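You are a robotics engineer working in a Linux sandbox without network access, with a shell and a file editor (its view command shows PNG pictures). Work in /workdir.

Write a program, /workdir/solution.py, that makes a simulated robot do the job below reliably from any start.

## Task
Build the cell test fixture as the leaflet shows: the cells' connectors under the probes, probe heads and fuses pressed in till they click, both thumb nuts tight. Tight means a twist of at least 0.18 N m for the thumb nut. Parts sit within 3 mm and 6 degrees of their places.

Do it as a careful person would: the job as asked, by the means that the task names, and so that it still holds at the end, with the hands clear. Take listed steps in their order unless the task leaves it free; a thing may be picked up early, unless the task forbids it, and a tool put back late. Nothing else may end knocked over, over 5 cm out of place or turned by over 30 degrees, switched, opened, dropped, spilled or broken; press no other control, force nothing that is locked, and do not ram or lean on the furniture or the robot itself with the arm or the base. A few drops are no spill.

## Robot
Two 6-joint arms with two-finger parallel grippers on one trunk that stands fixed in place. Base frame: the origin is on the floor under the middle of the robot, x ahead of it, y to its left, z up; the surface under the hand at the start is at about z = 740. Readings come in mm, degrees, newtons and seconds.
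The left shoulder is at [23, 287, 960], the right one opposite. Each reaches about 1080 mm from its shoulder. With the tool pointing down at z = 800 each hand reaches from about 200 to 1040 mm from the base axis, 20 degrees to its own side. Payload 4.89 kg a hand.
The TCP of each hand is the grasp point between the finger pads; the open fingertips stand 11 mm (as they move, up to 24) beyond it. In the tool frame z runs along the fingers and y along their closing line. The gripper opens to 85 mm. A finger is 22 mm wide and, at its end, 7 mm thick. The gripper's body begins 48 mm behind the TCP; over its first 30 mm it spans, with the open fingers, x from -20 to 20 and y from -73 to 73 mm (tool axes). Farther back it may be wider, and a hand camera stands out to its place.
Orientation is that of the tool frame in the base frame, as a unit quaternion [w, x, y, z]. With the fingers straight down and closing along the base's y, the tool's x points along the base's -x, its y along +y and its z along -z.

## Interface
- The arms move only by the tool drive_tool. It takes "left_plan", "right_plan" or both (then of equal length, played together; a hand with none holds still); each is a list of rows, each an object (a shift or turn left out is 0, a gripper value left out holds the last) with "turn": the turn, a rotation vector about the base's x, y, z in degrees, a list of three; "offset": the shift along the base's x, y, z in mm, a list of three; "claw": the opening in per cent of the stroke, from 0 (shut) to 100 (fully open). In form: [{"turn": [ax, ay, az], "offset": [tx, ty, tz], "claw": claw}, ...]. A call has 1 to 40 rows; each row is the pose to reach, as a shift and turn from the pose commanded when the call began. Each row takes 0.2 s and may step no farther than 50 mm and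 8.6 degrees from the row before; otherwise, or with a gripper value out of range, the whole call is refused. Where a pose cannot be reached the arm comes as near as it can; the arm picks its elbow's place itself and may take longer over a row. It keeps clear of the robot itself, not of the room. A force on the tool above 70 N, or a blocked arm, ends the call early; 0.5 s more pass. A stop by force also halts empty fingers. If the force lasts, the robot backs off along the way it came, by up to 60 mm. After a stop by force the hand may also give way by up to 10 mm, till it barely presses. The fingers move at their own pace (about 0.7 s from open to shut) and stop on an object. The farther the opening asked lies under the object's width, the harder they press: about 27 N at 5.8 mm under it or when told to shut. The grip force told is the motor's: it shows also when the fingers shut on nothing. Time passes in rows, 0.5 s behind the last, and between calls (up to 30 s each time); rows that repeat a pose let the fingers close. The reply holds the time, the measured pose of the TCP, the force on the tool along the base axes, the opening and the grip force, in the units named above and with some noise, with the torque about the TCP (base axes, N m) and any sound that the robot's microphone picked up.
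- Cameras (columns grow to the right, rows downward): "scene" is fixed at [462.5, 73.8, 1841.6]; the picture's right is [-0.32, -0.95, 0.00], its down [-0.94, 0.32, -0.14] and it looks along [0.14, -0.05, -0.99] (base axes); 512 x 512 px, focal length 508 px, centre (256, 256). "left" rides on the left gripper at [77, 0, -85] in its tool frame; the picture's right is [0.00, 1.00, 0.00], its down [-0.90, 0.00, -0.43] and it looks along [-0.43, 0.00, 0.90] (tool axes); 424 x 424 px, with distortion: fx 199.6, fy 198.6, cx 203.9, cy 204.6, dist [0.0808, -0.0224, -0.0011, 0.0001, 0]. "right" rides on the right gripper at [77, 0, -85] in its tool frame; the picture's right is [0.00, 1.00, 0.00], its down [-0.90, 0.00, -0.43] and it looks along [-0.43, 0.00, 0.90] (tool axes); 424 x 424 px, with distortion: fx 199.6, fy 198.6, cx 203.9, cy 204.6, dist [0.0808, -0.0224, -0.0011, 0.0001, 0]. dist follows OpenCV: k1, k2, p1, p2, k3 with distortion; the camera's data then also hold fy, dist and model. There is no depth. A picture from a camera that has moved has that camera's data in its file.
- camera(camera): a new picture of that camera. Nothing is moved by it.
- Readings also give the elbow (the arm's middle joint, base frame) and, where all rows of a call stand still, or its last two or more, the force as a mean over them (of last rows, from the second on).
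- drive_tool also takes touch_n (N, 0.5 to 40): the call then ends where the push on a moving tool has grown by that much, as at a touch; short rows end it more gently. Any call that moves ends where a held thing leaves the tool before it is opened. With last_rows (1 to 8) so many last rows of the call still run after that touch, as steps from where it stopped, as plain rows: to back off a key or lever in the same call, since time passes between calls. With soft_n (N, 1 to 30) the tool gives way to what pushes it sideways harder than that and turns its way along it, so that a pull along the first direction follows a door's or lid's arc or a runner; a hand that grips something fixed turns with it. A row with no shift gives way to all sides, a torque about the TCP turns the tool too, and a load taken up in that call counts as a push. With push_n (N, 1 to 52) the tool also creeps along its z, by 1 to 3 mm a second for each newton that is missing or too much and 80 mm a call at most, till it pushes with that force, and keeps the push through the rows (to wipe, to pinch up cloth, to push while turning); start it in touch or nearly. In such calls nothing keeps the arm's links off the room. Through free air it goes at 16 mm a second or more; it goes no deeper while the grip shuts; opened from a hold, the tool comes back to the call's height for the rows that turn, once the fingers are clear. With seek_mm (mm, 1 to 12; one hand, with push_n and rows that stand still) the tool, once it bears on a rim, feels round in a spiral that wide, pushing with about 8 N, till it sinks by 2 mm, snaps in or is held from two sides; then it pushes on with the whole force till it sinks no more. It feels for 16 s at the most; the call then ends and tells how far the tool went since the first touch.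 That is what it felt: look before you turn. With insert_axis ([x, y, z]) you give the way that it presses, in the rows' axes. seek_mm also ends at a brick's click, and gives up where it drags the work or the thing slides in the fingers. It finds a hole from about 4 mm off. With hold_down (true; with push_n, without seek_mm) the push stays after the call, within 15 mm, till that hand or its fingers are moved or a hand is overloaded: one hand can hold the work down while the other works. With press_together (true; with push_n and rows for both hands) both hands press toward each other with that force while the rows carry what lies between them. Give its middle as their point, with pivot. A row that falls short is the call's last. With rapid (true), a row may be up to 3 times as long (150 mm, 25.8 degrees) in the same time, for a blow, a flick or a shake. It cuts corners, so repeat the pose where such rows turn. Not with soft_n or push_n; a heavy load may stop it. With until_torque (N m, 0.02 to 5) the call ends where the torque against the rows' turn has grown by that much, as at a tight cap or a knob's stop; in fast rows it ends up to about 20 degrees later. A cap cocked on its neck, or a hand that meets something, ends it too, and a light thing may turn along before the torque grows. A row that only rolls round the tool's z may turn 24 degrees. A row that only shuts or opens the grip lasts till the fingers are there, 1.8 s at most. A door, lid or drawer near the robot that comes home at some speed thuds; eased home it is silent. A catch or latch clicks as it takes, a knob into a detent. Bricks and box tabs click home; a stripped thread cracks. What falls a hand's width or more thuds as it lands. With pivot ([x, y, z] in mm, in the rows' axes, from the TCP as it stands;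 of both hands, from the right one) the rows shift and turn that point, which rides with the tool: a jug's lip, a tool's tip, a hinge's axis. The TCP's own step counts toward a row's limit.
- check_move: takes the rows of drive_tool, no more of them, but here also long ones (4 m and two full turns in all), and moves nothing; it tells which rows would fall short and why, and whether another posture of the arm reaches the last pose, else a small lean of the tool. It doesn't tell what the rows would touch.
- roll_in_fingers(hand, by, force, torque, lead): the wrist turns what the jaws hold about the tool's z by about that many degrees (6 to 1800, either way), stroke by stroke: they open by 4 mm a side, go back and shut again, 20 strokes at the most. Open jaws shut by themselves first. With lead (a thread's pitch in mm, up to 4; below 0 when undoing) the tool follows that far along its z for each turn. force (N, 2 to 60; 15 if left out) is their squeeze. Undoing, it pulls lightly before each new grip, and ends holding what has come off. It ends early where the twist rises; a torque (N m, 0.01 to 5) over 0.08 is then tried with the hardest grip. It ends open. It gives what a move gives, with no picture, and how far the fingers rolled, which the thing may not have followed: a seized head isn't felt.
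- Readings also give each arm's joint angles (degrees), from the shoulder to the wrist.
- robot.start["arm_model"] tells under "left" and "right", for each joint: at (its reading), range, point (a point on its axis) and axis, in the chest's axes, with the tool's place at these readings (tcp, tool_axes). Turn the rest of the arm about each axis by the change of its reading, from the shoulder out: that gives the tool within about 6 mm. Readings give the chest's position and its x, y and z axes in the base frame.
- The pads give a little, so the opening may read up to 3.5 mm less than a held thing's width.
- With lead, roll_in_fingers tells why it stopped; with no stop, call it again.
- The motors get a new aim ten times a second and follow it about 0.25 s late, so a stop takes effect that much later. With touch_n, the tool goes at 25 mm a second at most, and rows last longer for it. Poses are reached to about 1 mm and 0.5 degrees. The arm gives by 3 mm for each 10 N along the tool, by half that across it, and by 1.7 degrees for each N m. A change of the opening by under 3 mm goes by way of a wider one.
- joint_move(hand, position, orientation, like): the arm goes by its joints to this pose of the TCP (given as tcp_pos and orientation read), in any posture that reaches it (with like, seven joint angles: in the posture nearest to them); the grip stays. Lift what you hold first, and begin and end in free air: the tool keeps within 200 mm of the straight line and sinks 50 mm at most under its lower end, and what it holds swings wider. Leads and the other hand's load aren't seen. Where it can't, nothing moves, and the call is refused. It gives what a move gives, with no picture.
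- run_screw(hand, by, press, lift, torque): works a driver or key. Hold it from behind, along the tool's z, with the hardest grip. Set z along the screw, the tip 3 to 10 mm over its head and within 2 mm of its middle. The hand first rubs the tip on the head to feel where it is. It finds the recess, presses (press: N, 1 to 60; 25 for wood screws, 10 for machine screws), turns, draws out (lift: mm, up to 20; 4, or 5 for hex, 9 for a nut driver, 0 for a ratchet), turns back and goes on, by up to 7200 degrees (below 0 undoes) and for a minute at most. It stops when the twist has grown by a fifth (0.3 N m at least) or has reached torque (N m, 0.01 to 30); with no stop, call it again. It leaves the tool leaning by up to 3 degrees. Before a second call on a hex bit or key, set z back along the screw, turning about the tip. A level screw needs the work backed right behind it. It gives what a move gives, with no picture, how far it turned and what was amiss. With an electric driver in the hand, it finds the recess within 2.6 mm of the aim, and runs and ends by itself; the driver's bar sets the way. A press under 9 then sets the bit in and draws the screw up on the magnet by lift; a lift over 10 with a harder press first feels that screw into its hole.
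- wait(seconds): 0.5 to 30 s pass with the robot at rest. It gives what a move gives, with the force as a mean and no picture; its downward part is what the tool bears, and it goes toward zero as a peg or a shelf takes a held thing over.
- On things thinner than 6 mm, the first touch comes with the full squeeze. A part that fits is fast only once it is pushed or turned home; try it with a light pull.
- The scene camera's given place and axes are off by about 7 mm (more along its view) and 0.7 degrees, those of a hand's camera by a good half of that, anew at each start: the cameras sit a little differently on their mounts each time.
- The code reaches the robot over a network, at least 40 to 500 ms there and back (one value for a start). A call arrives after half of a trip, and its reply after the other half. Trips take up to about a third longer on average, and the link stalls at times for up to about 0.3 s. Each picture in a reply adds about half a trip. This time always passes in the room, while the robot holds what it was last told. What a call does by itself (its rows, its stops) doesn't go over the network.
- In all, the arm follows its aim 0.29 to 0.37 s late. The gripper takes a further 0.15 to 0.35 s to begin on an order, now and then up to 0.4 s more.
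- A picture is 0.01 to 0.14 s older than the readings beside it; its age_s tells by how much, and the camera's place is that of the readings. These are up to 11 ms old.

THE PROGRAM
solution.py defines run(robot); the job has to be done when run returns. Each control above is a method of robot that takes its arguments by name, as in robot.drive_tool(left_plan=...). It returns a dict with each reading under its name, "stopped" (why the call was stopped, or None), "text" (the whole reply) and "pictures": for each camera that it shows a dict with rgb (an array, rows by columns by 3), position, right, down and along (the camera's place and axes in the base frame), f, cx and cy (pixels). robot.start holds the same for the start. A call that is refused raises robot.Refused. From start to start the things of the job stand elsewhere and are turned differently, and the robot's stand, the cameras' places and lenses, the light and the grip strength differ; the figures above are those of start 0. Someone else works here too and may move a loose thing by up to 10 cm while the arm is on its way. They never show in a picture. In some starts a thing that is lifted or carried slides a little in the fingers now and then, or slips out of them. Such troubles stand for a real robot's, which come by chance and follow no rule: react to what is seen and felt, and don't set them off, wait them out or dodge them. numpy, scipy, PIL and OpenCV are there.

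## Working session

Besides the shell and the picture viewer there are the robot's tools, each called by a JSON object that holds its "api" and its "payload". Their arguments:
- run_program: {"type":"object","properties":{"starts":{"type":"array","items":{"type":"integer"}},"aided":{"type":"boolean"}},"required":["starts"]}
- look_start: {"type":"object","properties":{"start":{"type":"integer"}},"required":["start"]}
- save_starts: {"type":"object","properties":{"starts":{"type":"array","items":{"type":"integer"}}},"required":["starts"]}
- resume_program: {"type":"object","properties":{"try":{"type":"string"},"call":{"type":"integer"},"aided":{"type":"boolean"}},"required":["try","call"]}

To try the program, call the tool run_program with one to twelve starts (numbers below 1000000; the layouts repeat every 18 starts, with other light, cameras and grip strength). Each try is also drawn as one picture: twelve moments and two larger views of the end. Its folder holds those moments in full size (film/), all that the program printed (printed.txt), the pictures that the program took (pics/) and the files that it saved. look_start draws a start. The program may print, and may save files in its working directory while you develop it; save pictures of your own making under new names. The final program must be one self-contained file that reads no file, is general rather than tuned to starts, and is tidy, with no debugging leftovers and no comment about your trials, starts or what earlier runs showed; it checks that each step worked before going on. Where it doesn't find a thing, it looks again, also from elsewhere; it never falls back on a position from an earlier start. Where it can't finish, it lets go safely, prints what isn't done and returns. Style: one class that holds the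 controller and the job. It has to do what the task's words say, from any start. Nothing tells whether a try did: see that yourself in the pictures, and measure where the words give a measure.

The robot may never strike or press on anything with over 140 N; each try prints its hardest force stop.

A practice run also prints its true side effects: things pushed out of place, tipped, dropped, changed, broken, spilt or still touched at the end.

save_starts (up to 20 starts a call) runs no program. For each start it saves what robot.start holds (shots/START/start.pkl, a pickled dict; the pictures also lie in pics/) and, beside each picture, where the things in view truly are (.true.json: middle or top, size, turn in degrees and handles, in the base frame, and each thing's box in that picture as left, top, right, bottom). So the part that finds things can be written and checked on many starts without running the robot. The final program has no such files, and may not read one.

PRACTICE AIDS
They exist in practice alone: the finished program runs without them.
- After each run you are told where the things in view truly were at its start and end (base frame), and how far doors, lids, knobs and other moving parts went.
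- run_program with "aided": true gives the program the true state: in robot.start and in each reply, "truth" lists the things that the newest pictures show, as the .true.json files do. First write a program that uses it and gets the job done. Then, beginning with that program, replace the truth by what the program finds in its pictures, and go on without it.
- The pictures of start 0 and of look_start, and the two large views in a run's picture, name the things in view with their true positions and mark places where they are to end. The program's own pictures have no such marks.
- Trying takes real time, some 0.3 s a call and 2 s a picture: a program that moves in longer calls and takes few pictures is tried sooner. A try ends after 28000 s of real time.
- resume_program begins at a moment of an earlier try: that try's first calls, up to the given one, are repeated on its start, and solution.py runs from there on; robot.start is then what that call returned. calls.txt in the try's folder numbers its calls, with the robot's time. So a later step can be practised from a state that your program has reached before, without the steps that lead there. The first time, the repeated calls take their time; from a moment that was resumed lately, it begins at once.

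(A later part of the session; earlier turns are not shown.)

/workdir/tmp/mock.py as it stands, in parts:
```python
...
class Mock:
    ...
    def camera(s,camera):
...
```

{"api": "run_program", "payload": {"starts": [97,100,101,102,103,104,105,106,107,108,109,110]}}

```text
start 97: the program ran to its end; ended at 1175 s after 420 calls; force stops 0; side effects: none; picture: runs/026_start97/film.png
truly, at the start (base frame, mm): fixture base middle [564.0, 70.0, 776.0], turned -178.0 degrees; long cell nest middle [631.0, 402.0, 747.0], turned -149.0 degrees; long reference cell middle [758.0, 350.0, 756.0], turned -3.0 degrees; short cell nest middle [469.0, 227.0, 747.0], turned -165.0 degrees; short reference cell middle [754.0, 264.0, 756.0], turned -3.0 degrees; probe bar middle [755.0, -52.0, 749.0], turned -97.0 degrees; spacer sleeve middle [757.0, 84.0, 753.0], turned -19.0 degrees; clamp bush middle [655.0, -178.0, 745.0], turned 115.0 degrees; spacer sleeve middle [681.0, -91.0, 753.0], turned 118.0 degrees; clamp bush middle [935.0, -298.0, 745.0], turned 62.0 degrees; thumb nut middle [826.0, -287.0, 750.0], turned 15.0 degrees; probe head middle [791.0, -417.0, 759.0], turned -126.0 degrees; thumb nut middle [681.0, -38.0, 750.0], turned -160.0 degrees; probe head middle [749.0, -203.0, 759.0], turned -157.0 degrees; red fuse plug middle [700.0, 45.0, 755.0], turned -72.0 degrees; yellow fuse plug middle [737.0, -366.0, 755.0], turned 66.0 degrees
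truly, at the end (base frame, mm): fixture base middle [563.0, 70.0, 776.0], turned -178.0 degrees; long cell nest middle [609.0, 62.0, 765.0], turned -178.0 degrees; long reference cell middle [610.0, 63.0, 769.0], turned -88.0 degrees; short cell nest middle [542.0, 45.0, 765.0], turned -177.0 degrees; short reference cell middle [542.0, 45.0, 769.0], turned -88.0 degrees; probe bar middle [566.0, 28.0, 793.0], turned 3.0 degrees; spacer sleeve middle [655.0, 31.0, 771.0], turned -179.0 degrees; clamp bush middle [655.0, 31.0, 799.0], turned 98.0 degrees; thumb nut middle [475.0, 24.0, 814.0], turned 53.0 degrees; probe head middle [532.0, 26.0, 791.0], turned -178.0 degrees; thumb nut middle [655.0, 31.0, 814.0], turned 148.0 degrees; probe head middle [600.0, 29.0, 791.0], turned -177.0 degrees; red fuse plug middle [522.0, 113.0, 776.0], turned 3.0 degrees; yellow fuse plug middle [480.0, 111.0, 776.0], turned 3.0 degrees; parts holder middle [600.0, -235.0, 753.0], turned -90.0 degrees
yellow fuse: the base is not where it was
The fixture is built.

start 100: the program ran to its end; ended at 1285 s after 447 calls; force stops 0; side effects: none; picture: runs/026_start100/film.png
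truly, at the start (base frame, mm): fixture base middle [802.0, 140.0, 776.0], turned -90.0 degrees; long cell nest middle [738.0, 325.0, 747.0], turned -148.0 degrees; long reference cell middle [943.0, 426.0, 756.0], turned -9.0 degrees; short cell nest middle [620.0, 79.0, 747.0], turned 104.0 degrees; short reference cell middle [929.0, 341.0, 756.0], turned -9.0 degrees; probe bar middle [943.0, 107.0, 749.0], turned 113.0 degrees; spacer sleeve middle [647.0, 167.0, 753.0], turned -1.0 degrees; clamp bush middle [821.0, -173.0, 745.0], turned -50.0 degrees; spacer sleeve middle [838.0, -50.0, 753.0], turned 94.0 degrees; clamp bush middle [819.0, -103.0, 745.0], turned -69.0 degrees; thumb nut middle [582.0, -57.0, 750.0], turned 62.0 degrees; probe head middle [926.0, -190.0, 759.0], turned -12.0 degrees; thumb nut middle [674.0, -33.0, 750.0], turned -49.0 degrees; probe head middle [835.0, -245.0, 759.0], turned -101.0 degrees; red fuse plug middle [667.0, -227.0, 755.0], turned -84.0 degrees; yellow fuse plug middle [794.0, -296.0, 755.0], turned 111.0 degrees
truly, at the end (base frame, mm): fixture base middle [803.0, 140.0, 776.0], turned -90.0 degrees; long cell nest middle [812.0, 185.0, 765.0], turned -90.0 degrees; long reference cell middle [812.0, 184.0, 769.0], turned 0.0 degrees; short cell nest middle [827.0, 117.0, 765.0], turned 90.0 degrees; short reference cell middle [828.0, 117.0, 769.0], turned 0.0 degrees; probe bar middle [845.0, 139.0, 793.0], turned 90.0 degrees; spacer sleeve middle [845.0, 230.0, 771.0], turned -62.0 degrees; spacer sleeve middle [845.0, 50.0, 771.0], turned 94.0 degrees; clamp bush middle [845.0, 50.0, 799.0], turned -98.0 degrees; thumb nut middle [845.0, 230.0, 814.0], turned 101.0 degrees; probe head middle [845.0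, 173.0, 791.0], turned 90.0 degrees; thumb nut middle [845.0, 50.0, 814.0], turned -45.0 degrees; probe head middle [845.0, 105.0, 791.0], turned -91.0 degrees; red fuse plug middle [758.0, 100.0, 776.0], turned -90.0 degrees; yellow fuse plug middle [758.0, 58.0, 776.0], turned -90.0 degrees
The fixture is built.

start 101: the program ran to its end; ended at 1041 s after 409 calls; force stops 0; side effects: none; picture: runs/026_start101/film.png
truly, at the start (base frame, mm): fixture base middle [652.0, 40.0, 776.0], turned -90.0 degrees; long cell nest middle [585.0, 452.0, 747.0], turned -131.0 degrees; long reference cell middle [725.0, 382.0, 756.0], turned 9.0 degrees; short cell nest middle [503.0, 189.0, 747.0], turned 23.0 degrees; short reference cell middle [738.0, 297.0, 756.0], turned 9.0 degrees; probe bar middle [800.0, 34.0, 749.0], turned -107.0 degrees; spacer sleeve middle [672.0, -361.0, 753.0], turned 140.0 degrees; clamp bush middle [791.0, -214.0, 745.0], turned -104.0 degrees; spacer sleeve middle [843.0, -307.0, 753.0], turned 63.0 degrees; clamp bush middle [799.0, -172.0, 745.0], turned -173.0 degrees; thumb nut middle [500.0, -46.0, 750.0], turned 75.0 degrees; probe head middle [467.0, 94.0, 759.0], turned 144.0 degrees; thumb nut middle [491.0, -206.0, 750.0], turned 94.0 degrees; probe head middle [596.0, -386.0, 759.0], turned -79.0 degrees; red fuse plug middle [540.0, -341.0, 755.0], turned 96.0 degrees; yellow fuse plug middle [670.0, -219.0, 755.0], turned 52.0 degrees
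truly, at the end (base frame, mm): fixture base middle [652.0, 40.0, 776.0], turned -90.0 degrees; long cell nest middle [662.0, 85.0, 765.0], turned -90.0 degrees; long reference cell middle [662.0, 85.0, 769.0], turned 0.0 degrees; short cell nest middle [677.0, 18.0, 765.0], turned 90.0 degrees; short reference cell middle [677.0, 18.0, 769.0], turned 0.0 degrees; probe bar middle [695.0, 41.0, 793.0], turned -90.0 degrees; spacer sleeve middle [695.0, 130.0, 771.0], turned -130.0 degrees; clamp bush middle [696.0, -50.0, 799.0], turned -129.0 degrees; spacer sleeve middle [696.0, -50.0, 771.0], turned 96.0 degrees; clamp bush middle [695.0, 131.0, 799.0], turned -143.0 degrees; thumb nut middle [695.0, 130.0, 814.0], turned 78.0 degrees; probe head middle [695.0, 7.0, 791.0], turned -90.0 degrees; thumb nut middle [695.0, -50.0, 814.0], turned 131.0 degrees; probe head middle [695.0, 75.0, 791.0], turned 90.0 degrees; red fuse plug middle [608.0, 0.0, 776.0], turned 90.0 degrees; yellow fuse plug middle [608.0, -42.0, 776.0], turned 90.0 degrees
The fixture is built.

start 102: the program ran to its end; ended at 1330 s after 521 calls; force stops 0; side effects: none; picture: runs/026_start102/film.png
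truly, at the start (base frame, mm): fixture base middle [703.0, 140.0, 776.0], turned -90.0 degrees; long cell nest middle [684.0, 425.0, 747.0], turned 154.0 degrees; long reference cell middle [798.0, 401.0, 756.0], turned 3.0 degrees; short cell nest middle [493.0, 124.0, 747.0], turned -28.0 degrees; short reference cell middle [802.0, 315.0, 756.0], turned 3.0 degrees; probe bar middle [819.0, 142.0, 749.0], turned -96.0 degrees; spacer sleeve middle [703.0, -148.0, 753.0], turned 166.0 degrees; clamp bush middle [575.0, 72.0, 745.0], turned -152.0 degrees; spacer sleeve middle [788.0, -49.0, 753.0], turned 126.0 degrees; clamp bush middle [819.0, -224.0, 745.0], turned -139.0 degrees; thumb nut middle [721.0, -38.0, 750.0], turned -179.0 degrees; probe head middle [566.0, 201.0, 759.0], turned 16.0 degrees; thumb nut middle [591.0, -251.0, 750.0], turned 97.0 degrees; probe head middle [780.0, -125.0, 759.0], turned 88.0 degrees; red fuse plug middle [845.0, -130.0, 755.0], turned -60.0 degrees; yellow fuse plug middle [712.0, -250.0, 755.0], turned 105.0 degrees
truly, at the end (base frame, mm): fixture base middle [703.0, 140.0, 776.0], turned -90.0 degrees; long cell nest middle [712.0, 185.0, 765.0], turned 90.0 degrees; long reference cell middle [712.0, 185.0, 769.0], turned 0.0 degrees; short cell nest middle [727.0, 117.0, 765.0], turned 90.0 degrees; short reference cell middle [726.0, 117.0, 769.0], turned 0.0 degrees; probe bar middle [745.0, 140.0, 793.0], turned -90.0 degrees; spacer sleeve middle [745.0, 50.0, 771.0], turned 129.0 degrees; clamp bush middle [745.0, 230.0, 799.0], turned -113.0 degrees; spacer sleeve middle [745.0, 229.0, 771.0], turned 97.0 degrees; clamp bush middle [745.0, 50.0, 799.0], turned -110.0 degrees; thumb nut middle [745.0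, 230.0, 814.0], turned -147.0 degrees; probe head middle [745.0, 174.0, 791.0], turned -90.0 degrees; thumb nut middle [745.0, 50.0, 814.0], turned 70.0 degrees; probe head middle [745.0, 106.0, 791.0], turned 89.0 degrees; red fuse plug middle [658.0, 100.0, 776.0], turned -91.0 degrees; yellow fuse plug middle [658.0, 58.0, 776.0], turned -90.0 degrees
short nest: it is not where it was
short nest: it has slid in the fingers
probe head: it slipped out of the fingers
probe head: no hand could take it where it lay
The fixture is built.

start 103: the program ran to its end; ended at 1274 s after 456 calls; force stops 0; side effects: none; picture: runs/026_start103/film.png
truly, at the start (base frame, mm): fixture base middle [703.0, 140.0, 776.0], turned -90.0 degrees; long cell nest middle [641.0, 393.0, 747.0], turned -103.0 degrees; long reference cell middle [847.0, 448.0, 756.0], turned -4.0 degrees; short cell nest middle [527.0, 247.0, 747.0], turned 7.0 degrees; short reference cell middle [841.0, 363.0, 756.0], turned -4.0 degrees; probe bar middle [870.0, 167.0, 749.0], turned -91.0 degrees; spacer sleeve middle [665.0, -3.0, 753.0], turned 31.0 degrees; clamp bush middle [582.0, 10.0, 745.0], turned -89.0 degrees; spacer sleeve middle [502.0, 42.0, 753.0], turned -156.0 degrees; clamp bush middle [759.0, -196.0, 745.0], turned 161.0 degrees; thumb nut middle [879.0, -101.0, 750.0], turned 13.0 degrees; probe head middle [804.0, 45.0, 759.0], turned -115.0 degrees; thumb nut middle [850.0, -232.0, 750.0], turned 153.0 degrees; probe head middle [732.0, -340.0, 759.0], turned -97.0 degrees; red fuse plug middle [621.0, -34.0, 755.0], turned -138.0 degrees; yellow fuse plug middle [753.0, -217.0, 755.0], turned 137.0 degrees
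truly, at the end (base frame, mm): fixture base middle [703.0, 140.0, 776.0], turned -90.0 degrees; long cell nest middle [712.0, 185.0, 765.0], turned -90.0 degrees; long reference cell middle [712.0, 185.0, 769.0], turned 0.0 degrees; short cell nest middle [727.0, 117.0, 765.0], turned 90.0 degrees; short reference cell middle [727.0, 117.0, 769.0], turned 0.0 degrees; probe bar middle [745.0, 139.0, 793.0], turned -90.0 degrees; spacer sleeve middle [745.0, 230.0, 771.0], turned 174.0 degrees; clamp bush middle [745.0, 230.0, 799.0], turned -47.0 degrees; thumb nut middle [745.0, 230.0, 814.0], turned 50.0 degrees; probe head middle [745.0, 173.0, 791.0], turned 90.0 degrees; thumb nut middle [745.0, 50.0, 814.0], turned -174.0 degrees; probe head middle [745.0, 105.0, 791.0], turned -90.0 degrees; red fuse plug middle [658.0, 100.0, 776.0], turned -89.0 degrees; yellow fuse plug middle [658.0, 58.0, 776.0], turned -90.0 degrees
The fixture is built.

start 104: the program ran to its end; ended at 1288 s after 465 calls; force stops 0; side effects: none; picture: runs/026_start104/film.png
truly, at the start (base frame, mm): fixture base middle [803.0, 40.0, 776.0], turned -90.0 degrees; long cell nest middle [678.0, 351.0, 747.0], turned -167.0 degrees; long reference cell middle [912.0, 365.0, 756.0], turned -13.0 degrees; short cell nest middle [778.0, 228.0, 747.0], turned -169.0 degrees; short reference cell middle [892.0, 281.0, 756.0], turned -13.0 degrees; probe bar middle [958.0, 11.0, 749.0], turned -74.0 degrees; spacer sleeve middle [623.0, 47.0, 753.0], turned 34.0 degrees; clamp bush middle [876.0, -126.0, 745.0], turned 143.0 degrees; spacer sleeve middle [631.0, -2.0, 753.0], turned 120.0 degrees; clamp bush middle [801.0, -137.0, 745.0], turned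 -79.0 degrees; thumb nut middle [904.0, -379.0, 750.0], turned -54.0 degrees; probe head middle [909.0, -314.0, 759.0], turned -29.0 degrees; thumb nut middle [682.0, 11.0, 750.0], turned -52.0 degrees; probe head middle [1045.0, -306.0, 759.0], turned 119.0 degrees; red fuse plug middle [682.0, -346.0, 755.0], turned -167.0 degrees; yellow fuse plug middle [1004.0, -253.0, 755.0], turned 61.0 degrees
truly, at the end (base frame, mm): fixture base middle [802.0, 40.0, 776.0], turned -90.0 degrees; long cell nest middle [812.0, 85.0, 765.0], turned -90.0 degrees; long reference cell middle [812.0, 85.0, 769.0], turned 0.0 degrees; short cell nest middle [827.0, 17.0, 765.0], turned -90.0 degrees; short reference cell middle [827.0, 17.0, 769.0], turned 0.0 degrees; probe bar middle [845.0, 39.0, 793.0], turned -90.0 degrees; spacer sleeve middle [845.0, -50.0, 771.0], turned -28.0 degrees; clamp bush middle [845.0, 129.0, 799.0], turned 111.0 degrees; spacer sleeve middle [845.0, 130.0, 771.0], turned 52.0 degrees; clamp bush middle [844.0, -50.0, 799.0], turned -48.0 degrees; thumb nut middle [845.0, 130.0, 814.0], turned 12.0 degrees; probe head middle [845.0, 5.0, 791.0], turned 90.0 degrees; thumb nut middle [845.0, -50.0, 814.0], turned -15.0 degrees; probe head middle [845.0, 73.0, 791.0], turned 90.0 degrees; red fuse plug middle [758.0, 0.0, 776.0], turned -91.0 degrees; yellow fuse plug middle [758.0, -42.0, 776.0], turned 89.0 degrees
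The fixture is built.

start 105: the program ran to its end; ended at 1168 s after 432 calls; force stops 0; side effects: none; picture: runs/026_start105/film.png
truly, at the start (base frame, mm): fixture base middle [653.0, 90.0, 776.0], turned -90.0 degrees; long cell nest middle [455.0, 142.0, 747.0], turned 71.0 degrees; long reference cell middle [763.0, 425.0, 756.0], turned 5.0 degrees; short cell nest middle [560.0, 378.0, 747.0], turned 11.0 degrees; short reference cell middle [770.0, 339.0, 756.0], turned 5.0 degrees; probe bar middle [776.0, 100.0, 749.0], turned -84.0 degrees; spacer sleeve middle [853.0, -208.0, 753.0], turned -160.0 degrees; clamp bush middle [713.0, -253.0, 745.0], turned -106.0 degrees; spacer sleeve middle [514.0, -17.0, 753.0], turned 85.0 degrees; clamp bush middle [779.0, -189.0, 745.0], turned 109.0 degrees; thumb nut middle [508.0, -191.0, 750.0], turned 160.0 degrees; probe head middle [491.0, 38.0, 759.0], turned -155.0 degrees; thumb nut middle [832.0, 128.0, 750.0], turned 12.0 degrees; probe head middle [724.0, -207.0, 759.0], turned 28.0 degrees; red fuse plug middle [587.0, -61.0, 755.0], turned -178.0 degrees; yellow fuse plug middle [673.0, -328.0, 755.0], turned 54.0 degrees
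truly, at the end (base frame, mm): fixture base middle [653.0, 90.0, 776.0], turned -90.0 degrees; long cell nest middle [662.0, 135.0, 765.0], turned 90.0 degrees; long reference cell middle [662.0, 135.0, 769.0], turned 0.0 degrees; short cell nest middle [677.0, 67.0, 765.0], turned 90.0 degrees; short reference cell middle [677.0, 67.0, 769.0], turned 0.0 degrees; probe bar middle [695.0, 91.0, 793.0], turned -90.0 degrees; spacer sleeve middle [696.0, 0.0, 771.0], turned -129.0 degrees; spacer sleeve middle [695.0, 180.0, 771.0], turned 84.0 degrees; clamp bush middle [695.0, 180.0, 799.0], turned 142.0 degrees; thumb nut middle [695.0, 0.0, 814.0], turned -167.0 degrees; probe head middle [695.0, 125.0, 791.0], turned -90.0 degrees; thumb nut middle [695.0, 180.0, 814.0], turned 12.0 degrees; probe head middle [695.0, 57.0, 791.0], turned 90.0 degrees; red fuse plug middle [608.0, 50.0, 776.0], turned -90.0 degrees; yellow fuse plug middle [608.0, 8.0, 776.0], turned 90.0 degrees; parts holder middle [600.0, -185.0, 753.0], turned -90.0 degrees
bar: it slipped out of the fingers
bush: it has slid in the fingers
The fixture is built.

start 106: the program ran to its end; ended at 1208 s after 481 calls; force stops 0; side effects: none; picture: runs/026_start106/film.png
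truly, at the start (base frame, mm): fixture base middle [753.0, 40.0, 776.0], turned -90.0 degrees; long cell nest middle [557.0, 300.0, 747.0], turned 145.0 degrees; long reference cell middle [828.0, 347.0, 756.0], turned 4.0 degrees; short cell nest middle [698.0, 225.0, 747.0], turned 5.0 degrees; short reference cell middle [833.0, 261.0, 756.0], turned 4.0 degrees; probe bar middle [881.0, 6.0, 749.0], turned -85.0 degrees; spacer sleeve middle [887.0, -187.0, 753.0], turned -110.0 degrees; clamp bush middle [532.0, 5.0, 745.0], turned 54.0 degrees; spacer sleeve middle [757.0, -130.0, 753.0], turned -132.0 degrees; clamp bush middle [621.0, -233.0, 745.0], turned -59.0 degrees; thumb nut middle [939.0, -290.0, 750.0], turned 52.0 degrees; probe head middle [634.0, 44.0, 759.0], turned -38.0 degrees; thumb nut middle [763.0, -290.0, 750.0], turned 142.0 degrees; probe head middle [838.0, -350.0, 759.0], turned 143.0 degrees; red fuse plug middle [845.0, -290.0, 755.0], turned -9.0 degrees; yellow fuse plug middle [931.0, -144.0, 755.0], turned -175.0 degrees
truly, at the end (base frame, mm): fixture base middle [752.0, 40.0, 776.0], turned -90.0 degrees; long cell nest middle [762.0, 85.0, 765.0], turned 90.0 degrees; long reference cell middle [762.0, 84.0, 769.0], turned 0.0 degrees; short cell nest middle [777.0, 17.0, 765.0], turned 90.0 degrees; short reference cell middle [776.0, 17.0, 769.0], turned 0.0 degrees; probe bar middle [795.0, 39.0, 793.0], turned -90.0 degrees; spacer sleeve middle [796.0, 129.0, 771.0], turned -55.0 degrees; clamp bush middle [796.0, 130.0, 799.0], turned 54.0 degrees; spacer sleeve middle [795.0, -51.0, 771.0], turned -141.0 degrees; clamp bush middle [795.0, -50.0, 799.0], turned -53.0 degrees; thumb nut middle [795.0, 130.0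, 814.0], turned 114.0 degrees; probe head middle [795.0, 73.0, 791.0], turned -91.0 degrees; thumb nut middle [795.0, -50.0, 814.0], turned -176.0 degrees; probe head middle [795.0, 5.0, 791.0], turned -90.0 degrees; red fuse plug middle [708.0, 0.0, 776.0], turned 90.0 degrees; yellow fuse plug middle [708.0, -42.0, 776.0], turned -90.0 degrees
sleeve: it slipped out of the fingers
The fixture is built.

start 107: the program ran to its end; ended at 1479 s after 500 calls; force stops 0; side effects: none; picture: runs/026_start107/film.png
truly, at the start (base frame, mm): fixture base middle [624.0, 144.0, 776.0], turned -90.0 degrees; long cell nest middle [616.0, 382.0, 747.0], turned 5.0 degrees; long reference cell middle [761.0, 477.0, 756.0], turned -16.0 degrees; short cell nest middle [386.0, 242.0, 747.0], turned -118.0 degrees; short reference cell middle [737.0, 394.0, 756.0], turned -16.0 degrees; probe bar middle [755.0, 194.0, 749.0], turned -99.0 degrees; spacer sleeve middle [665.0, -125.0, 753.0], turned -14.0 degrees; clamp bush middle [634.0, -284.0, 745.0], turned 152.0 degrees; spacer sleeve middle [715.0, -59.0, 753.0], turned 178.0 degrees; clamp bush middle [724.0, -148.0, 745.0], turned -118.0 degrees; thumb nut middle [485.0, 161.0, 750.0], turned 38.0 degrees; probe head middle [549.0, -16.0, 759.0], turned 35.0 degrees; thumb nut middle [479.0, 65.0, 750.0], turned -114.0 degrees; probe head middle [666.0, -231.0, 759.0], turned 155.0 degrees; red fuse plug middle [800.0, -171.0, 755.0], turned -63.0 degrees; yellow fuse plug middle [835.0, -107.0, 755.0], turned -88.0 degrees
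truly, at the end (base frame, mm): fixture base middle [623.0, 144.0, 776.0], turned -90.0 degrees; long cell nest middle [633.0, 189.0, 765.0], turned -90.0 degrees; long reference cell middle [633.0, 189.0, 769.0], turned 0.0 degrees; short cell nest middle [648.0, 121.0, 765.0], turned -90.0 degrees; short reference cell middle [649.0, 121.0, 769.0], turned 0.0 degrees; probe bar middle [666.0, 144.0, 793.0], turned 90.0 degrees; spacer sleeve middle [666.0, 234.0, 771.0], turned -85.0 degrees; clamp bush middle [666.0, 234.0, 799.0], turned -122.0 degrees; spacer sleeve middle [665.0, 54.0, 771.0], turned 172.0 degrees; clamp bush middle [666.0, 54.0, 799.0], turned -82.0 degrees; thumb nut middle [666.0, 54.0, 814.0], turned 43.0 degrees; probe head middle [666.0, 178.0, 791.0], turned 89.0 degrees; thumb nut middle [666.0, 234.0, 814.0], turned -79.0 degrees; probe head middle [666.0, 110.0, 791.0], turned -91.0 degrees; red fuse plug middle [579.0, 104.0, 776.0], turned 90.0 degrees; yellow fuse plug middle [579.0, 62.0, 776.0], turned -90.0 degrees
short cell: it slipped out of the fingers
short cell: no hand could take it where it lay
short cell: it slipped out of the fingers
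sleeve: it has slid in the fingers
red fuse: it has slid in the fingers
The fixture is built.

start 108: the program ran to its end; ended at 1165 s after 451 calls; force stops 0; side effects: none; picture: runs/026_start108/film.png
truly, at the start (base frame, mm): fixture base middle [605.0, 306.0, 776.0], turned -16.0 degrees; long cell nest middle [676.0, 465.0, 747.0], turned 88.0 degrees; long reference cell middle [827.0, 406.0, 756.0], turned -11.0 degrees; short cell nest middle [558.0, 132.0, 747.0], turned 98.0 degrees; short reference cell middle [811.0, 321.0, 756.0], turned -11.0 degrees; probe bar middle [764.0, 113.0, 749.0], turned 30.0 degrees; spacer sleeve middle [541.0, -158.0, 753.0], turned 35.0 degrees; clamp bush middle [841.0, -232.0, 745.0], turned -94.0 degrees; spacer sleeve middle [540.0, 13.0, 753.0], turned -10.0 degrees; clamp bush middle [791.0, -321.0, 745.0], turned -72.0 degrees; thumb nut middle [562.0, -232.0, 750.0], turned -87.0 degrees; probe head middle [520.0, -30.0, 759.0], turned 38.0 degrees; thumb nut middle [834.0, -180.0, 750.0], turned 47.0 degrees; probe head middle [739.0, -8.0, 759.0], turned 48.0 degrees; red fuse plug middle [698.0, -175.0, 755.0], turned 177.0 degrees; yellow fuse plug middle [681.0, -314.0, 755.0], turned 150.0 degrees
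truly, at the end (base frame, mm): fixture base middle [605.0, 306.0, 776.0], turned -15.0 degrees; long cell nest middle [564.0, 327.0, 765.0], turned 165.0 degrees; long reference cell middle [564.0, 327.0, 769.0], turned 75.0 degrees; short cell nest middle [634.0, 324.0, 765.0], turned 165.0 degrees; short reference cell middle [634.0, 323.0, 769.0], turned 75.0 degrees; probe bar middle [617.0, 346.0, 793.0], turned -16.0 degrees; spacer sleeve middle [704.0, 323.0, 771.0], turned 81.0 degrees; spacer sleeve middle [530.0, 371.0, 771.0], turned 65.0 degrees; clamp bush middle [703.0, 322.0, 799.0], turned -24.0 degrees; thumb nut middle [703.0, 323.0, 814.0], turned -35.0 degrees; probe head middle [650.0, 337.0, 791.0], turned -15.0 degrees; probe head middle [584.0, 356.0, 791.0], turned -15.0 degrees; red fuse plug middle [632.0, 252.0, 776.0], turned 165.0 degrees; yellow fuse plug middle [673.0, 241.0, 776.0], turned 164.0 degrees
short cell: it may not sit right
The fixture is built.

start 109: the program ran to its end; ended at 1156 s after 489 calls; force stops 0; side effects: none; picture: runs/026_start109/film.png
truly, at the start (base frame, mm): fixture base middle [651.0, 126.0, 776.0], turned 80.0 degrees; long cell nest middle [1048.0, 386.0, 747.0], turned 22.0 degrees; long reference cell middle [884.0, 433.0, 756.0], turned 4.0 degrees; short cell nest middle [625.0, 348.0, 747.0], turned -76.0 degrees; short reference cell middle [890.0, 347.0, 756.0], turned 4.0 degrees; probe bar middle [884.0, 100.0, 749.0], turned -86.0 degrees; spacer sleeve middle [895.0, -66.0, 753.0], turned -75.0 degrees; clamp bush middle [621.0, -244.0, 745.0], turned -21.0 degrees; spacer sleeve middle [736.0, -43.0, 753.0], turned 119.0 degrees; clamp bush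 middle [841.0, -204.0, 745.0], turned 124.0 degrees; thumb nut middle [967.0, -299.0, 750.0], turned 77.0 degrees; probe head middle [845.0, -99.0, 759.0], turned -71.0 degrees; thumb nut middle [659.0, -337.0, 750.0], turned 22.0 degrees; probe head middle [789.0, 49.0, 759.0], turned -121.0 degrees; red fuse plug middle [971.0, -171.0, 755.0], turned 55.0 degrees; yellow fuse plug middle [677.0, -228.0, 755.0], turned 61.0 degrees
truly, at the end (base frame, mm): fixture base middle [651.0, 125.0, 776.0], turned 80.0 degrees; long cell nest middle [634.0, 82.0, 765.0], turned -100.0 degrees; long reference cell middle [634.0, 83.0, 769.0], turned 170.0 degrees; short cell nest middle [631.0, 152.0, 765.0], turned -100.0 degrees; short reference cell middle [630.0, 152.0, 769.0], turned 170.0 degrees; probe bar middle [609.0, 133.0, 793.0], turned -100.0 degrees; thumb nut middle [625.0, 222.0, 814.0], turned 134.0 degrees; probe head middle [615.0, 167.0, 791.0], turned 81.0 degrees; thumb nut middle [593.0, 44.0, 814.0], turned 50.0 degrees; probe head middle [603.0, 100.0, 791.0], turned -100.0 degrees; red fuse plug middle [702.0, 157.0, 776.0], turned 80.0 degrees; yellow fuse plug middle [709.0, 199.0, 776.0], turned 80.0 degrees
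The fixture is built.

start 110: the program ran to its end; ended at 1254 s after 529 calls; force stops 0; side effects: none; picture: runs/026_start110/film.png
truly, at the start (base frame, mm): fixture base middle [715.0, 227.0, 776.0], turned 86.0 degrees; long cell nest middle [726.0, 478.0, 747.0], turned -154.0 degrees; long reference cell middle [870.0, 460.0, 756.0], turned 3.0 degrees; short cell nest middle [993.0, 551.0, 747.0], turned 58.0 degrees; short reference cell middle [875.0, 374.0, 756.0], turned 3.0 degrees; probe bar middle [873.0, 138.0, 749.0], turned -104.0 degrees; spacer sleeve middle [557.0, 183.0, 753.0], turned -109.0 degrees; clamp bush middle [497.0, 54.0, 745.0], turned -144.0 degrees; spacer sleeve middle [600.0, 171.0, 753.0], turned -74.0 degrees; clamp bush middle [884.0, -133.0, 745.0], turned 111.0 degrees; thumb nut middle [836.0, -83.0, 750.0], turned 6.0 degrees; probe head middle [764.0, -142.0, 759.0], turned -67.0 degrees; thumb nut middle [704.0, -270.0, 750.0], turned -59.0 degrees; probe head middle [856.0, -31.0, 759.0], turned 52.0 degrees; red fuse plug middle [660.0, 37.0, 755.0], turned -76.0 degrees; yellow fuse plug middle [612.0, 58.0, 755.0], turned 100.0 degrees
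truly, at the end (base frame, mm): fixture base middle [713.0, 227.0, 776.0], turned 86.0 degrees; long cell nest middle [701.0, 183.0, 765.0], turned -94.0 degrees; long reference cell middle [701.0, 184.0, 769.0], turned 177.0 degrees; short cell nest middle [691.0, 252.0, 765.0], turned 87.0 degrees; short reference cell middle [690.0, 251.0, 769.0], turned 176.0 degrees; probe bar middle [672.0, 231.0, 793.0], turned 86.0 degrees; clamp bush middle [677.0, 320.0, 799.0], turned -117.0 degrees; spacer sleeve middle [676.0, 320.0, 771.0], turned -71.0 degrees; clamp bush middle [665.0, 140.0, 799.0], turned 138.0 degrees; thumb nut middle [665.0, 140.0, 814.0], turned 40.0 degrees; probe head middle [674.0, 264.0, 791.0], turned 87.0 degrees; thumb nut middle [677.0, 320.0, 814.0], turned 7.0 degrees; probe head middle [669.0, 197.0, 791.0], turned 87.0 degrees; red fuse plug middle [760.0, 264.0, 776.0], turned 87.0 degrees; yellow fuse plug middle [763.0, 307.0, 776.0], turned -93.0 degrees
short nest: it is not quite where it was
The fixture is built.
```

View /workdir/runs/026_start108/film.png

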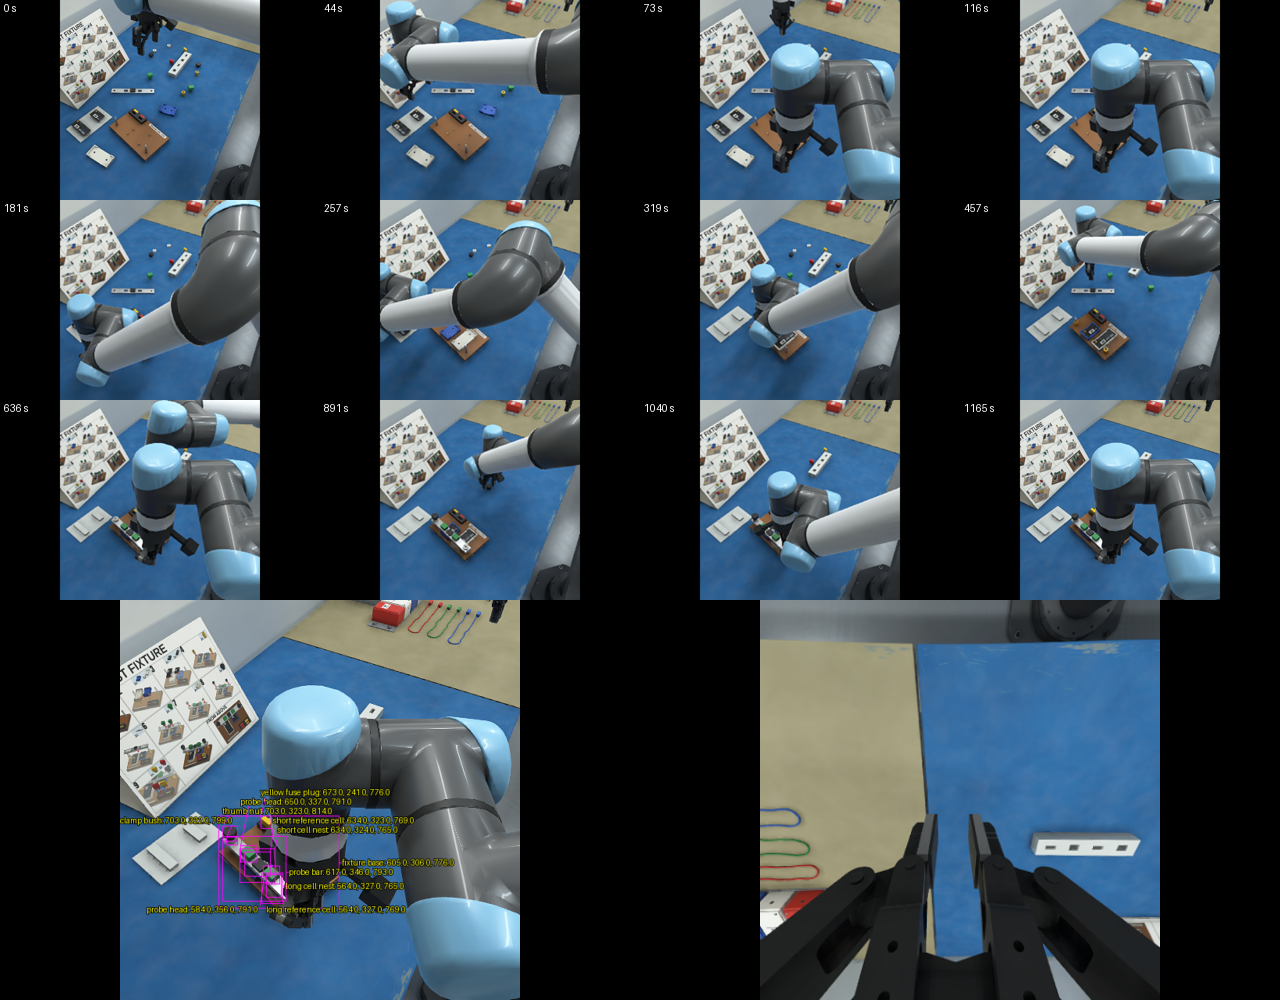

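```bash
cd /workdir && ls runs/026_start108 runs/026_start108/film; ls runs/026_start108/pics | tail -8; tail -5 runs/026_start108/calls.txt | cut -c1-200; cat runs/026_start108/printed.txt | cut -c1-300
```

```text
runs/026_start108:
calls.txt
film
film.png
pics
printed.txt
solution.py

runs/026_start108/film:
00_0s.png
01_44s.png
02_73s.png
03_116s.png
04_181s.png
05_257s.png
06_319s.png
07_457s.png
08_636s.png
09_891s.png
10_1040s.png
11_1165s.png
484_right.json
484_right.png
489_right.json
489_right.png
492_right.json
492_right.png
494_right.json
494_right.png
447 1156.2 s drive_tool
448 1157.3 s drive_tool
449 1158.5 s drive_tool
450 1160.5 s drive_tool
451 1165.2 s drive_tool
short cell: it may not sit right
The fixture is built.
```

```bash
cd /workdir && cat > tmp/lastpics.py <<'E'
import sys,glob,cv2,numpy as np
ims=[]
for d in sorted(glob.glob('runs/'+sys.argv[1]),key=lambda s:int(s.split('start')[1])):
    fs=sorted(glob.glob(d+'/pics/*.png'),key=lambda f:int(f.split('/')[-1].split('_')[0]))
    im=cv2.imread(fs[int(sys.argv[2])]); im=cv2.resize(im[:340,20:404],None,fx=1.0,fy=1.0)
    cv2.putText(im,d.split('start')[1],(5,20),0,0.7,(0,255,255),2); ims.append(im)
while len(ims)%4: ims.append(ims[0]*0)
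cv2.imwrite('tmp/a.png',np.vstack([np.hstack(ims[i:i+4]) for i in range(0,len(ims),4)]))
E
python3 tmp/lastpics.py '026_*' -2
```

```text
(no output)
```

View /workdir/tmp/a.png

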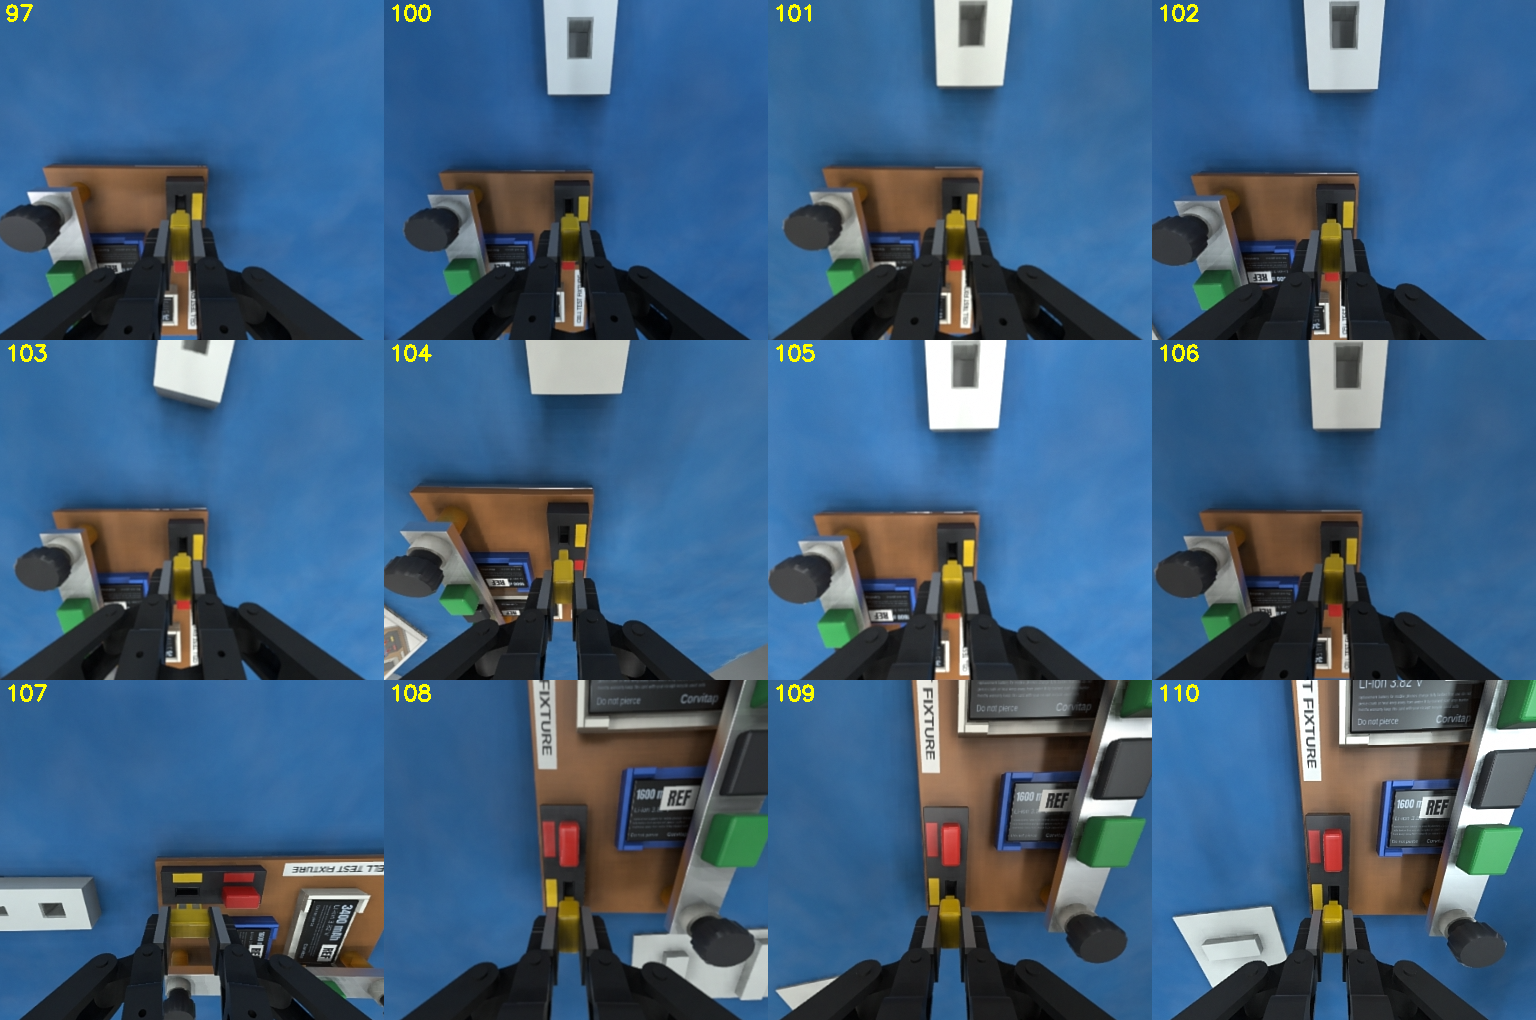

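```bash
cd /workdir && cat > tmp/tail_pics.py <<'E'
import sys,glob,cv2,numpy as np
d=sys.argv[1]; a,b=int(sys.argv[2]),int(sys.argv[3])
fs=sorted(glob.glob(d+'/pics/*.png'),key=lambda f:int(f.split('/')[-1].split('_')[0]))[a:b or None]
ims=[]
for f in fs:
    im=cv2.imread(f)[:330]; im=cv2.resize(im,(384,299)); cv2.putText(im,f.split('/')[-1][:-4],(5,20),0,0.6,(0,255,255),2); ims.append(im)
while len(ims)%4: ims.append(ims[0]*0)
cv2.imwrite(sys.argv[4],np.vstack([np.hstack(ims[i:i+4]) for i in range(0,len(ims),4)]))
E
python3 tmp/tail_pics.py runs/026_start108 -20 -4 tmp/a.png
python3 - <<'E'
import cv2,glob,numpy as np
ims=[]
for s in (103,108,109,110):
    fs=sorted(glob.glob(f'/workdir/runs/026_start{s}/film/*.png'))
    for f in fs[-3:]:
        im=cv2.imread(f); im=cv2.resize(im,(420,420)); cv2.putText(im,f'{s} '+f.split('/')[-1][3:-4],(5,20),0,0.6,(0,255,255),2); ims.append(im)
cv2.imwrite('/workdir/tmp/b.png',np.hstack([np.vstack(ims[i:i+3]) for i in range(0,12,3)]))
print(cv2.imread(f).shape)
E
```

```text
(400, 640, 3)
```

View /workdir/tmp/a.png

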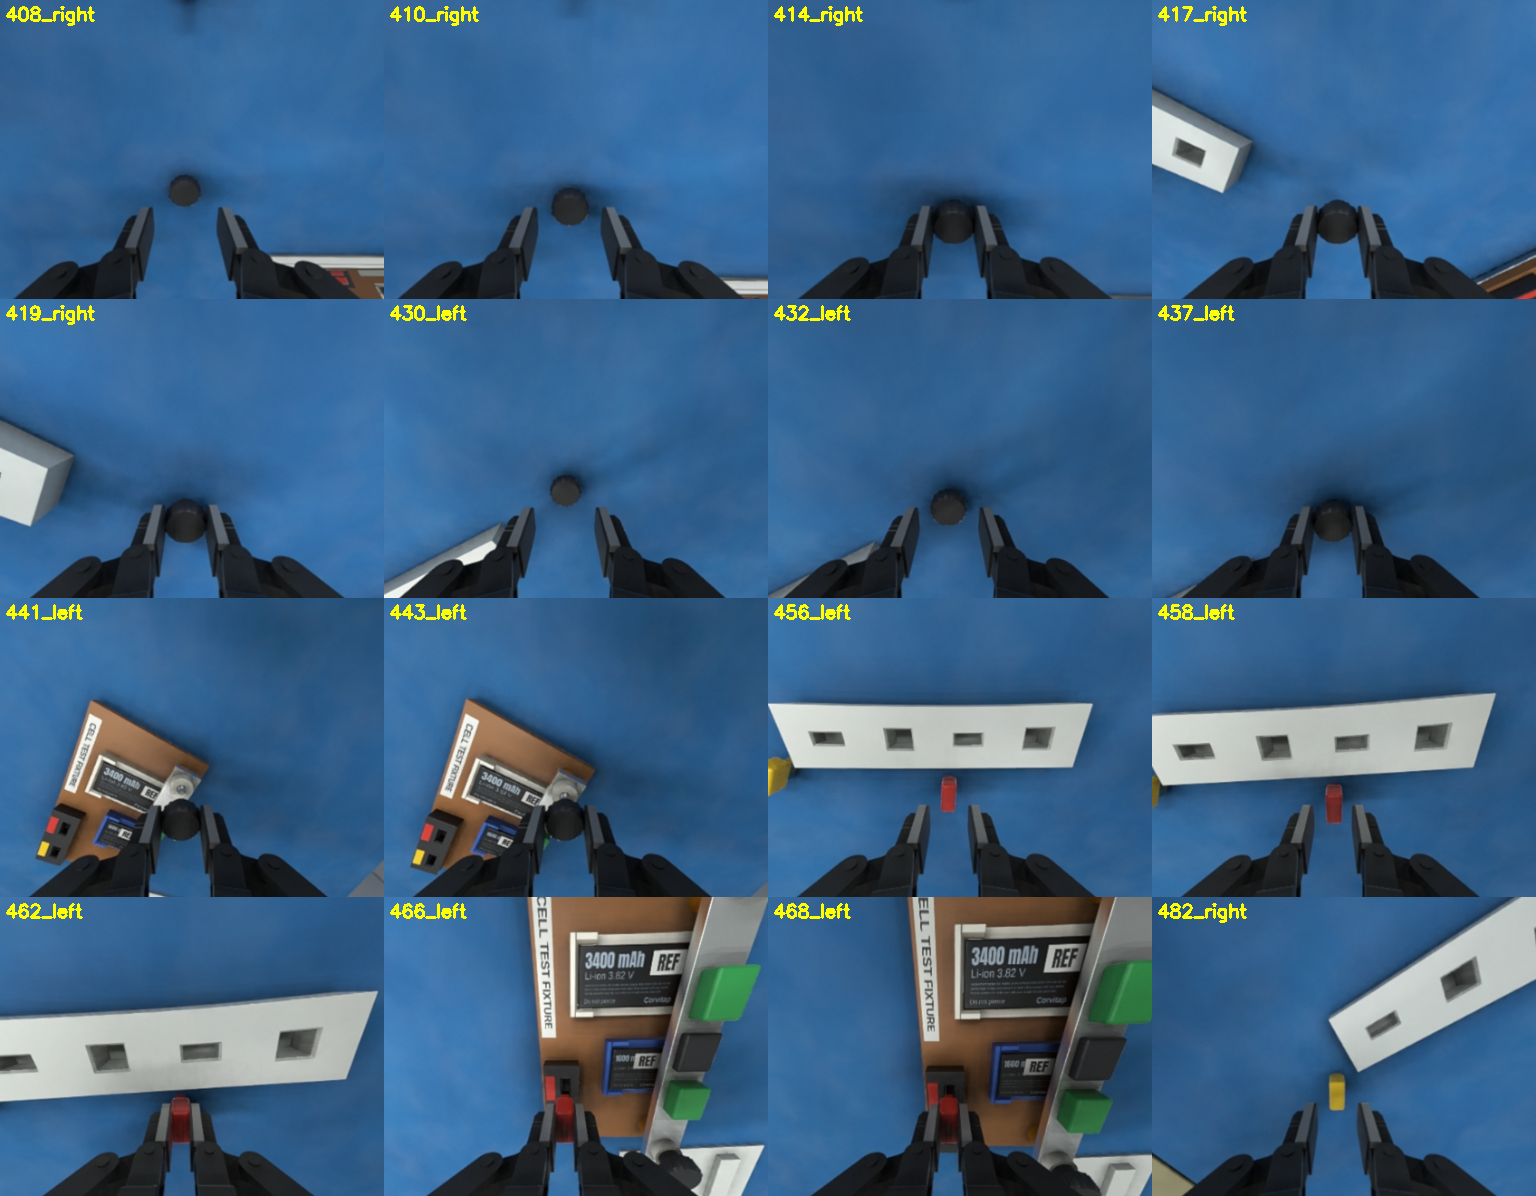

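View /workdir/tmp/b.png

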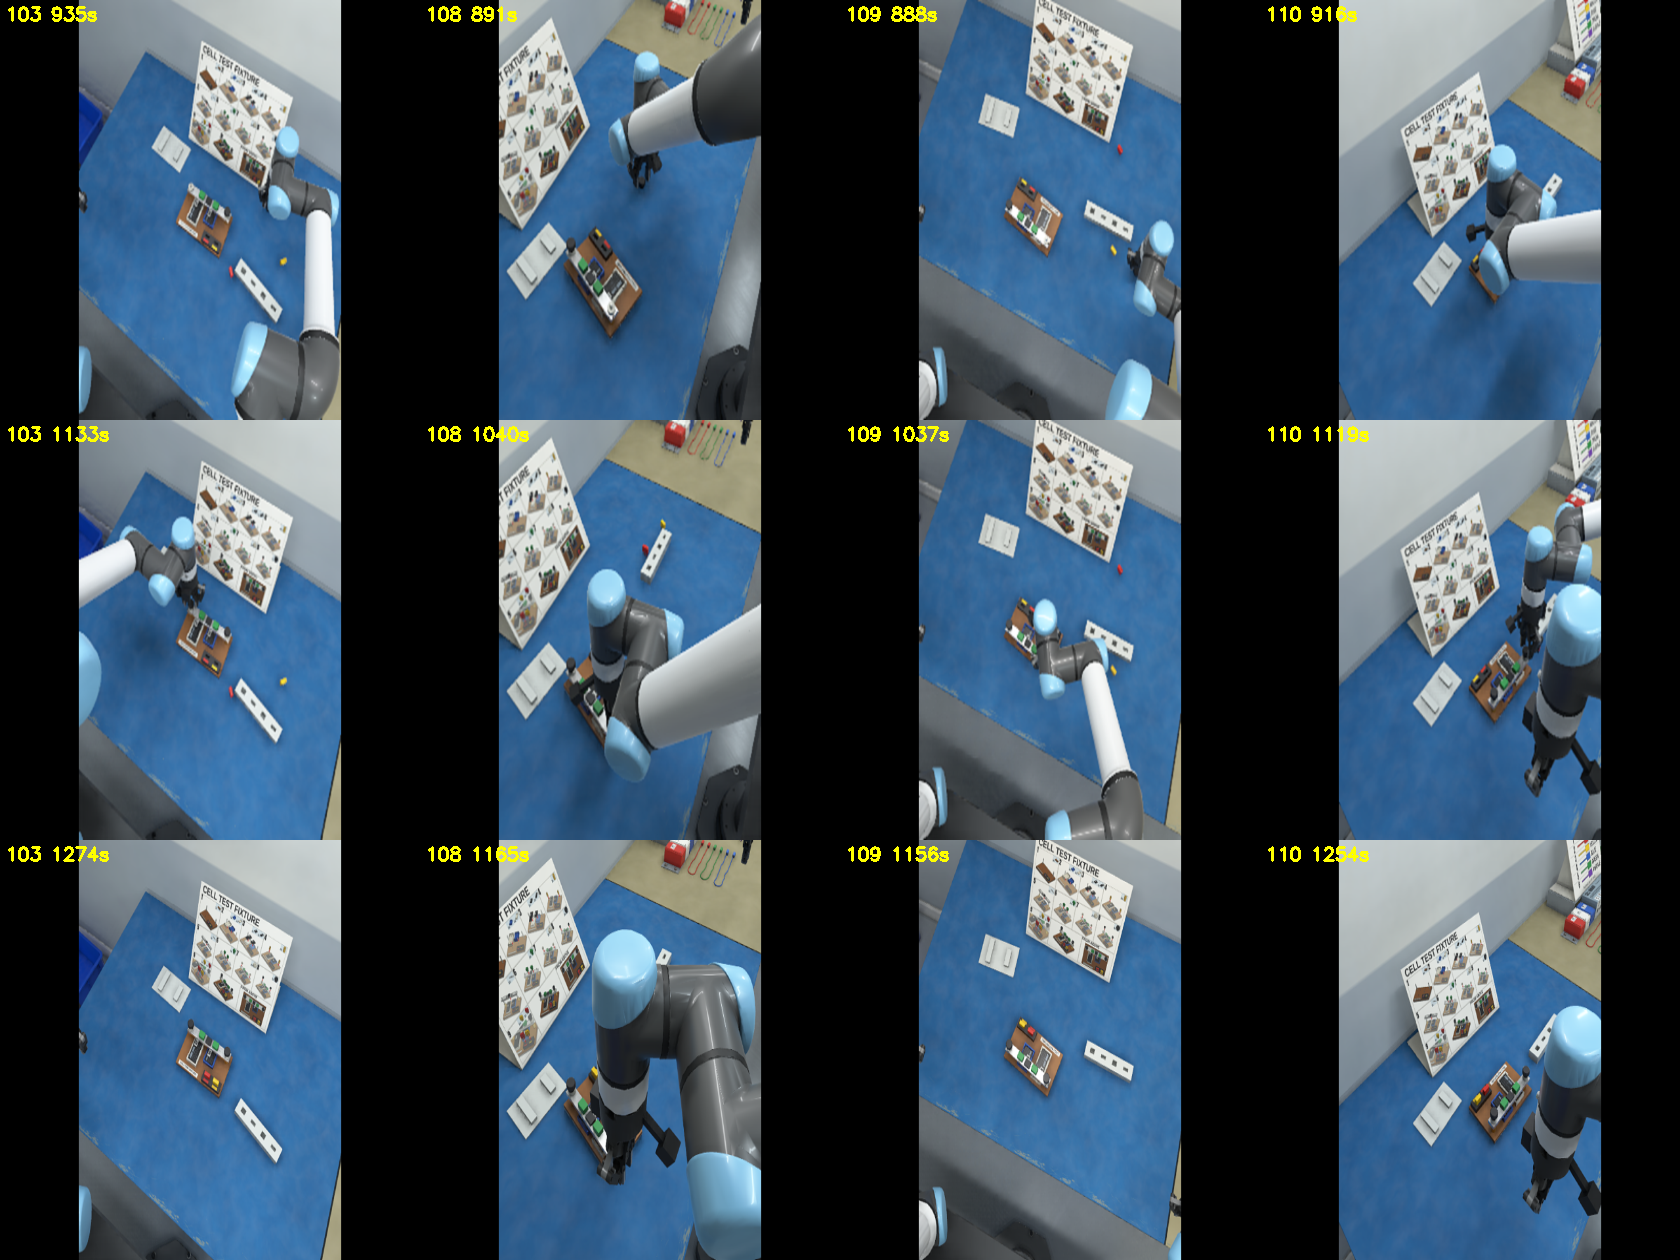

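```bash
cd /workdir && cat > solution.py <<'E'
def run(robot):
    for t in robot.camera(camera="left").get("truth", []):
        if any(k in t["name"] for k in ("nut", "bush", "sleeve")):
            print(t["name"], t["centre"], t.get("tilt"))
E
tail -1 runs/026_start108/calls.txt
```

```text
451 1165.2 s drive_tool
```

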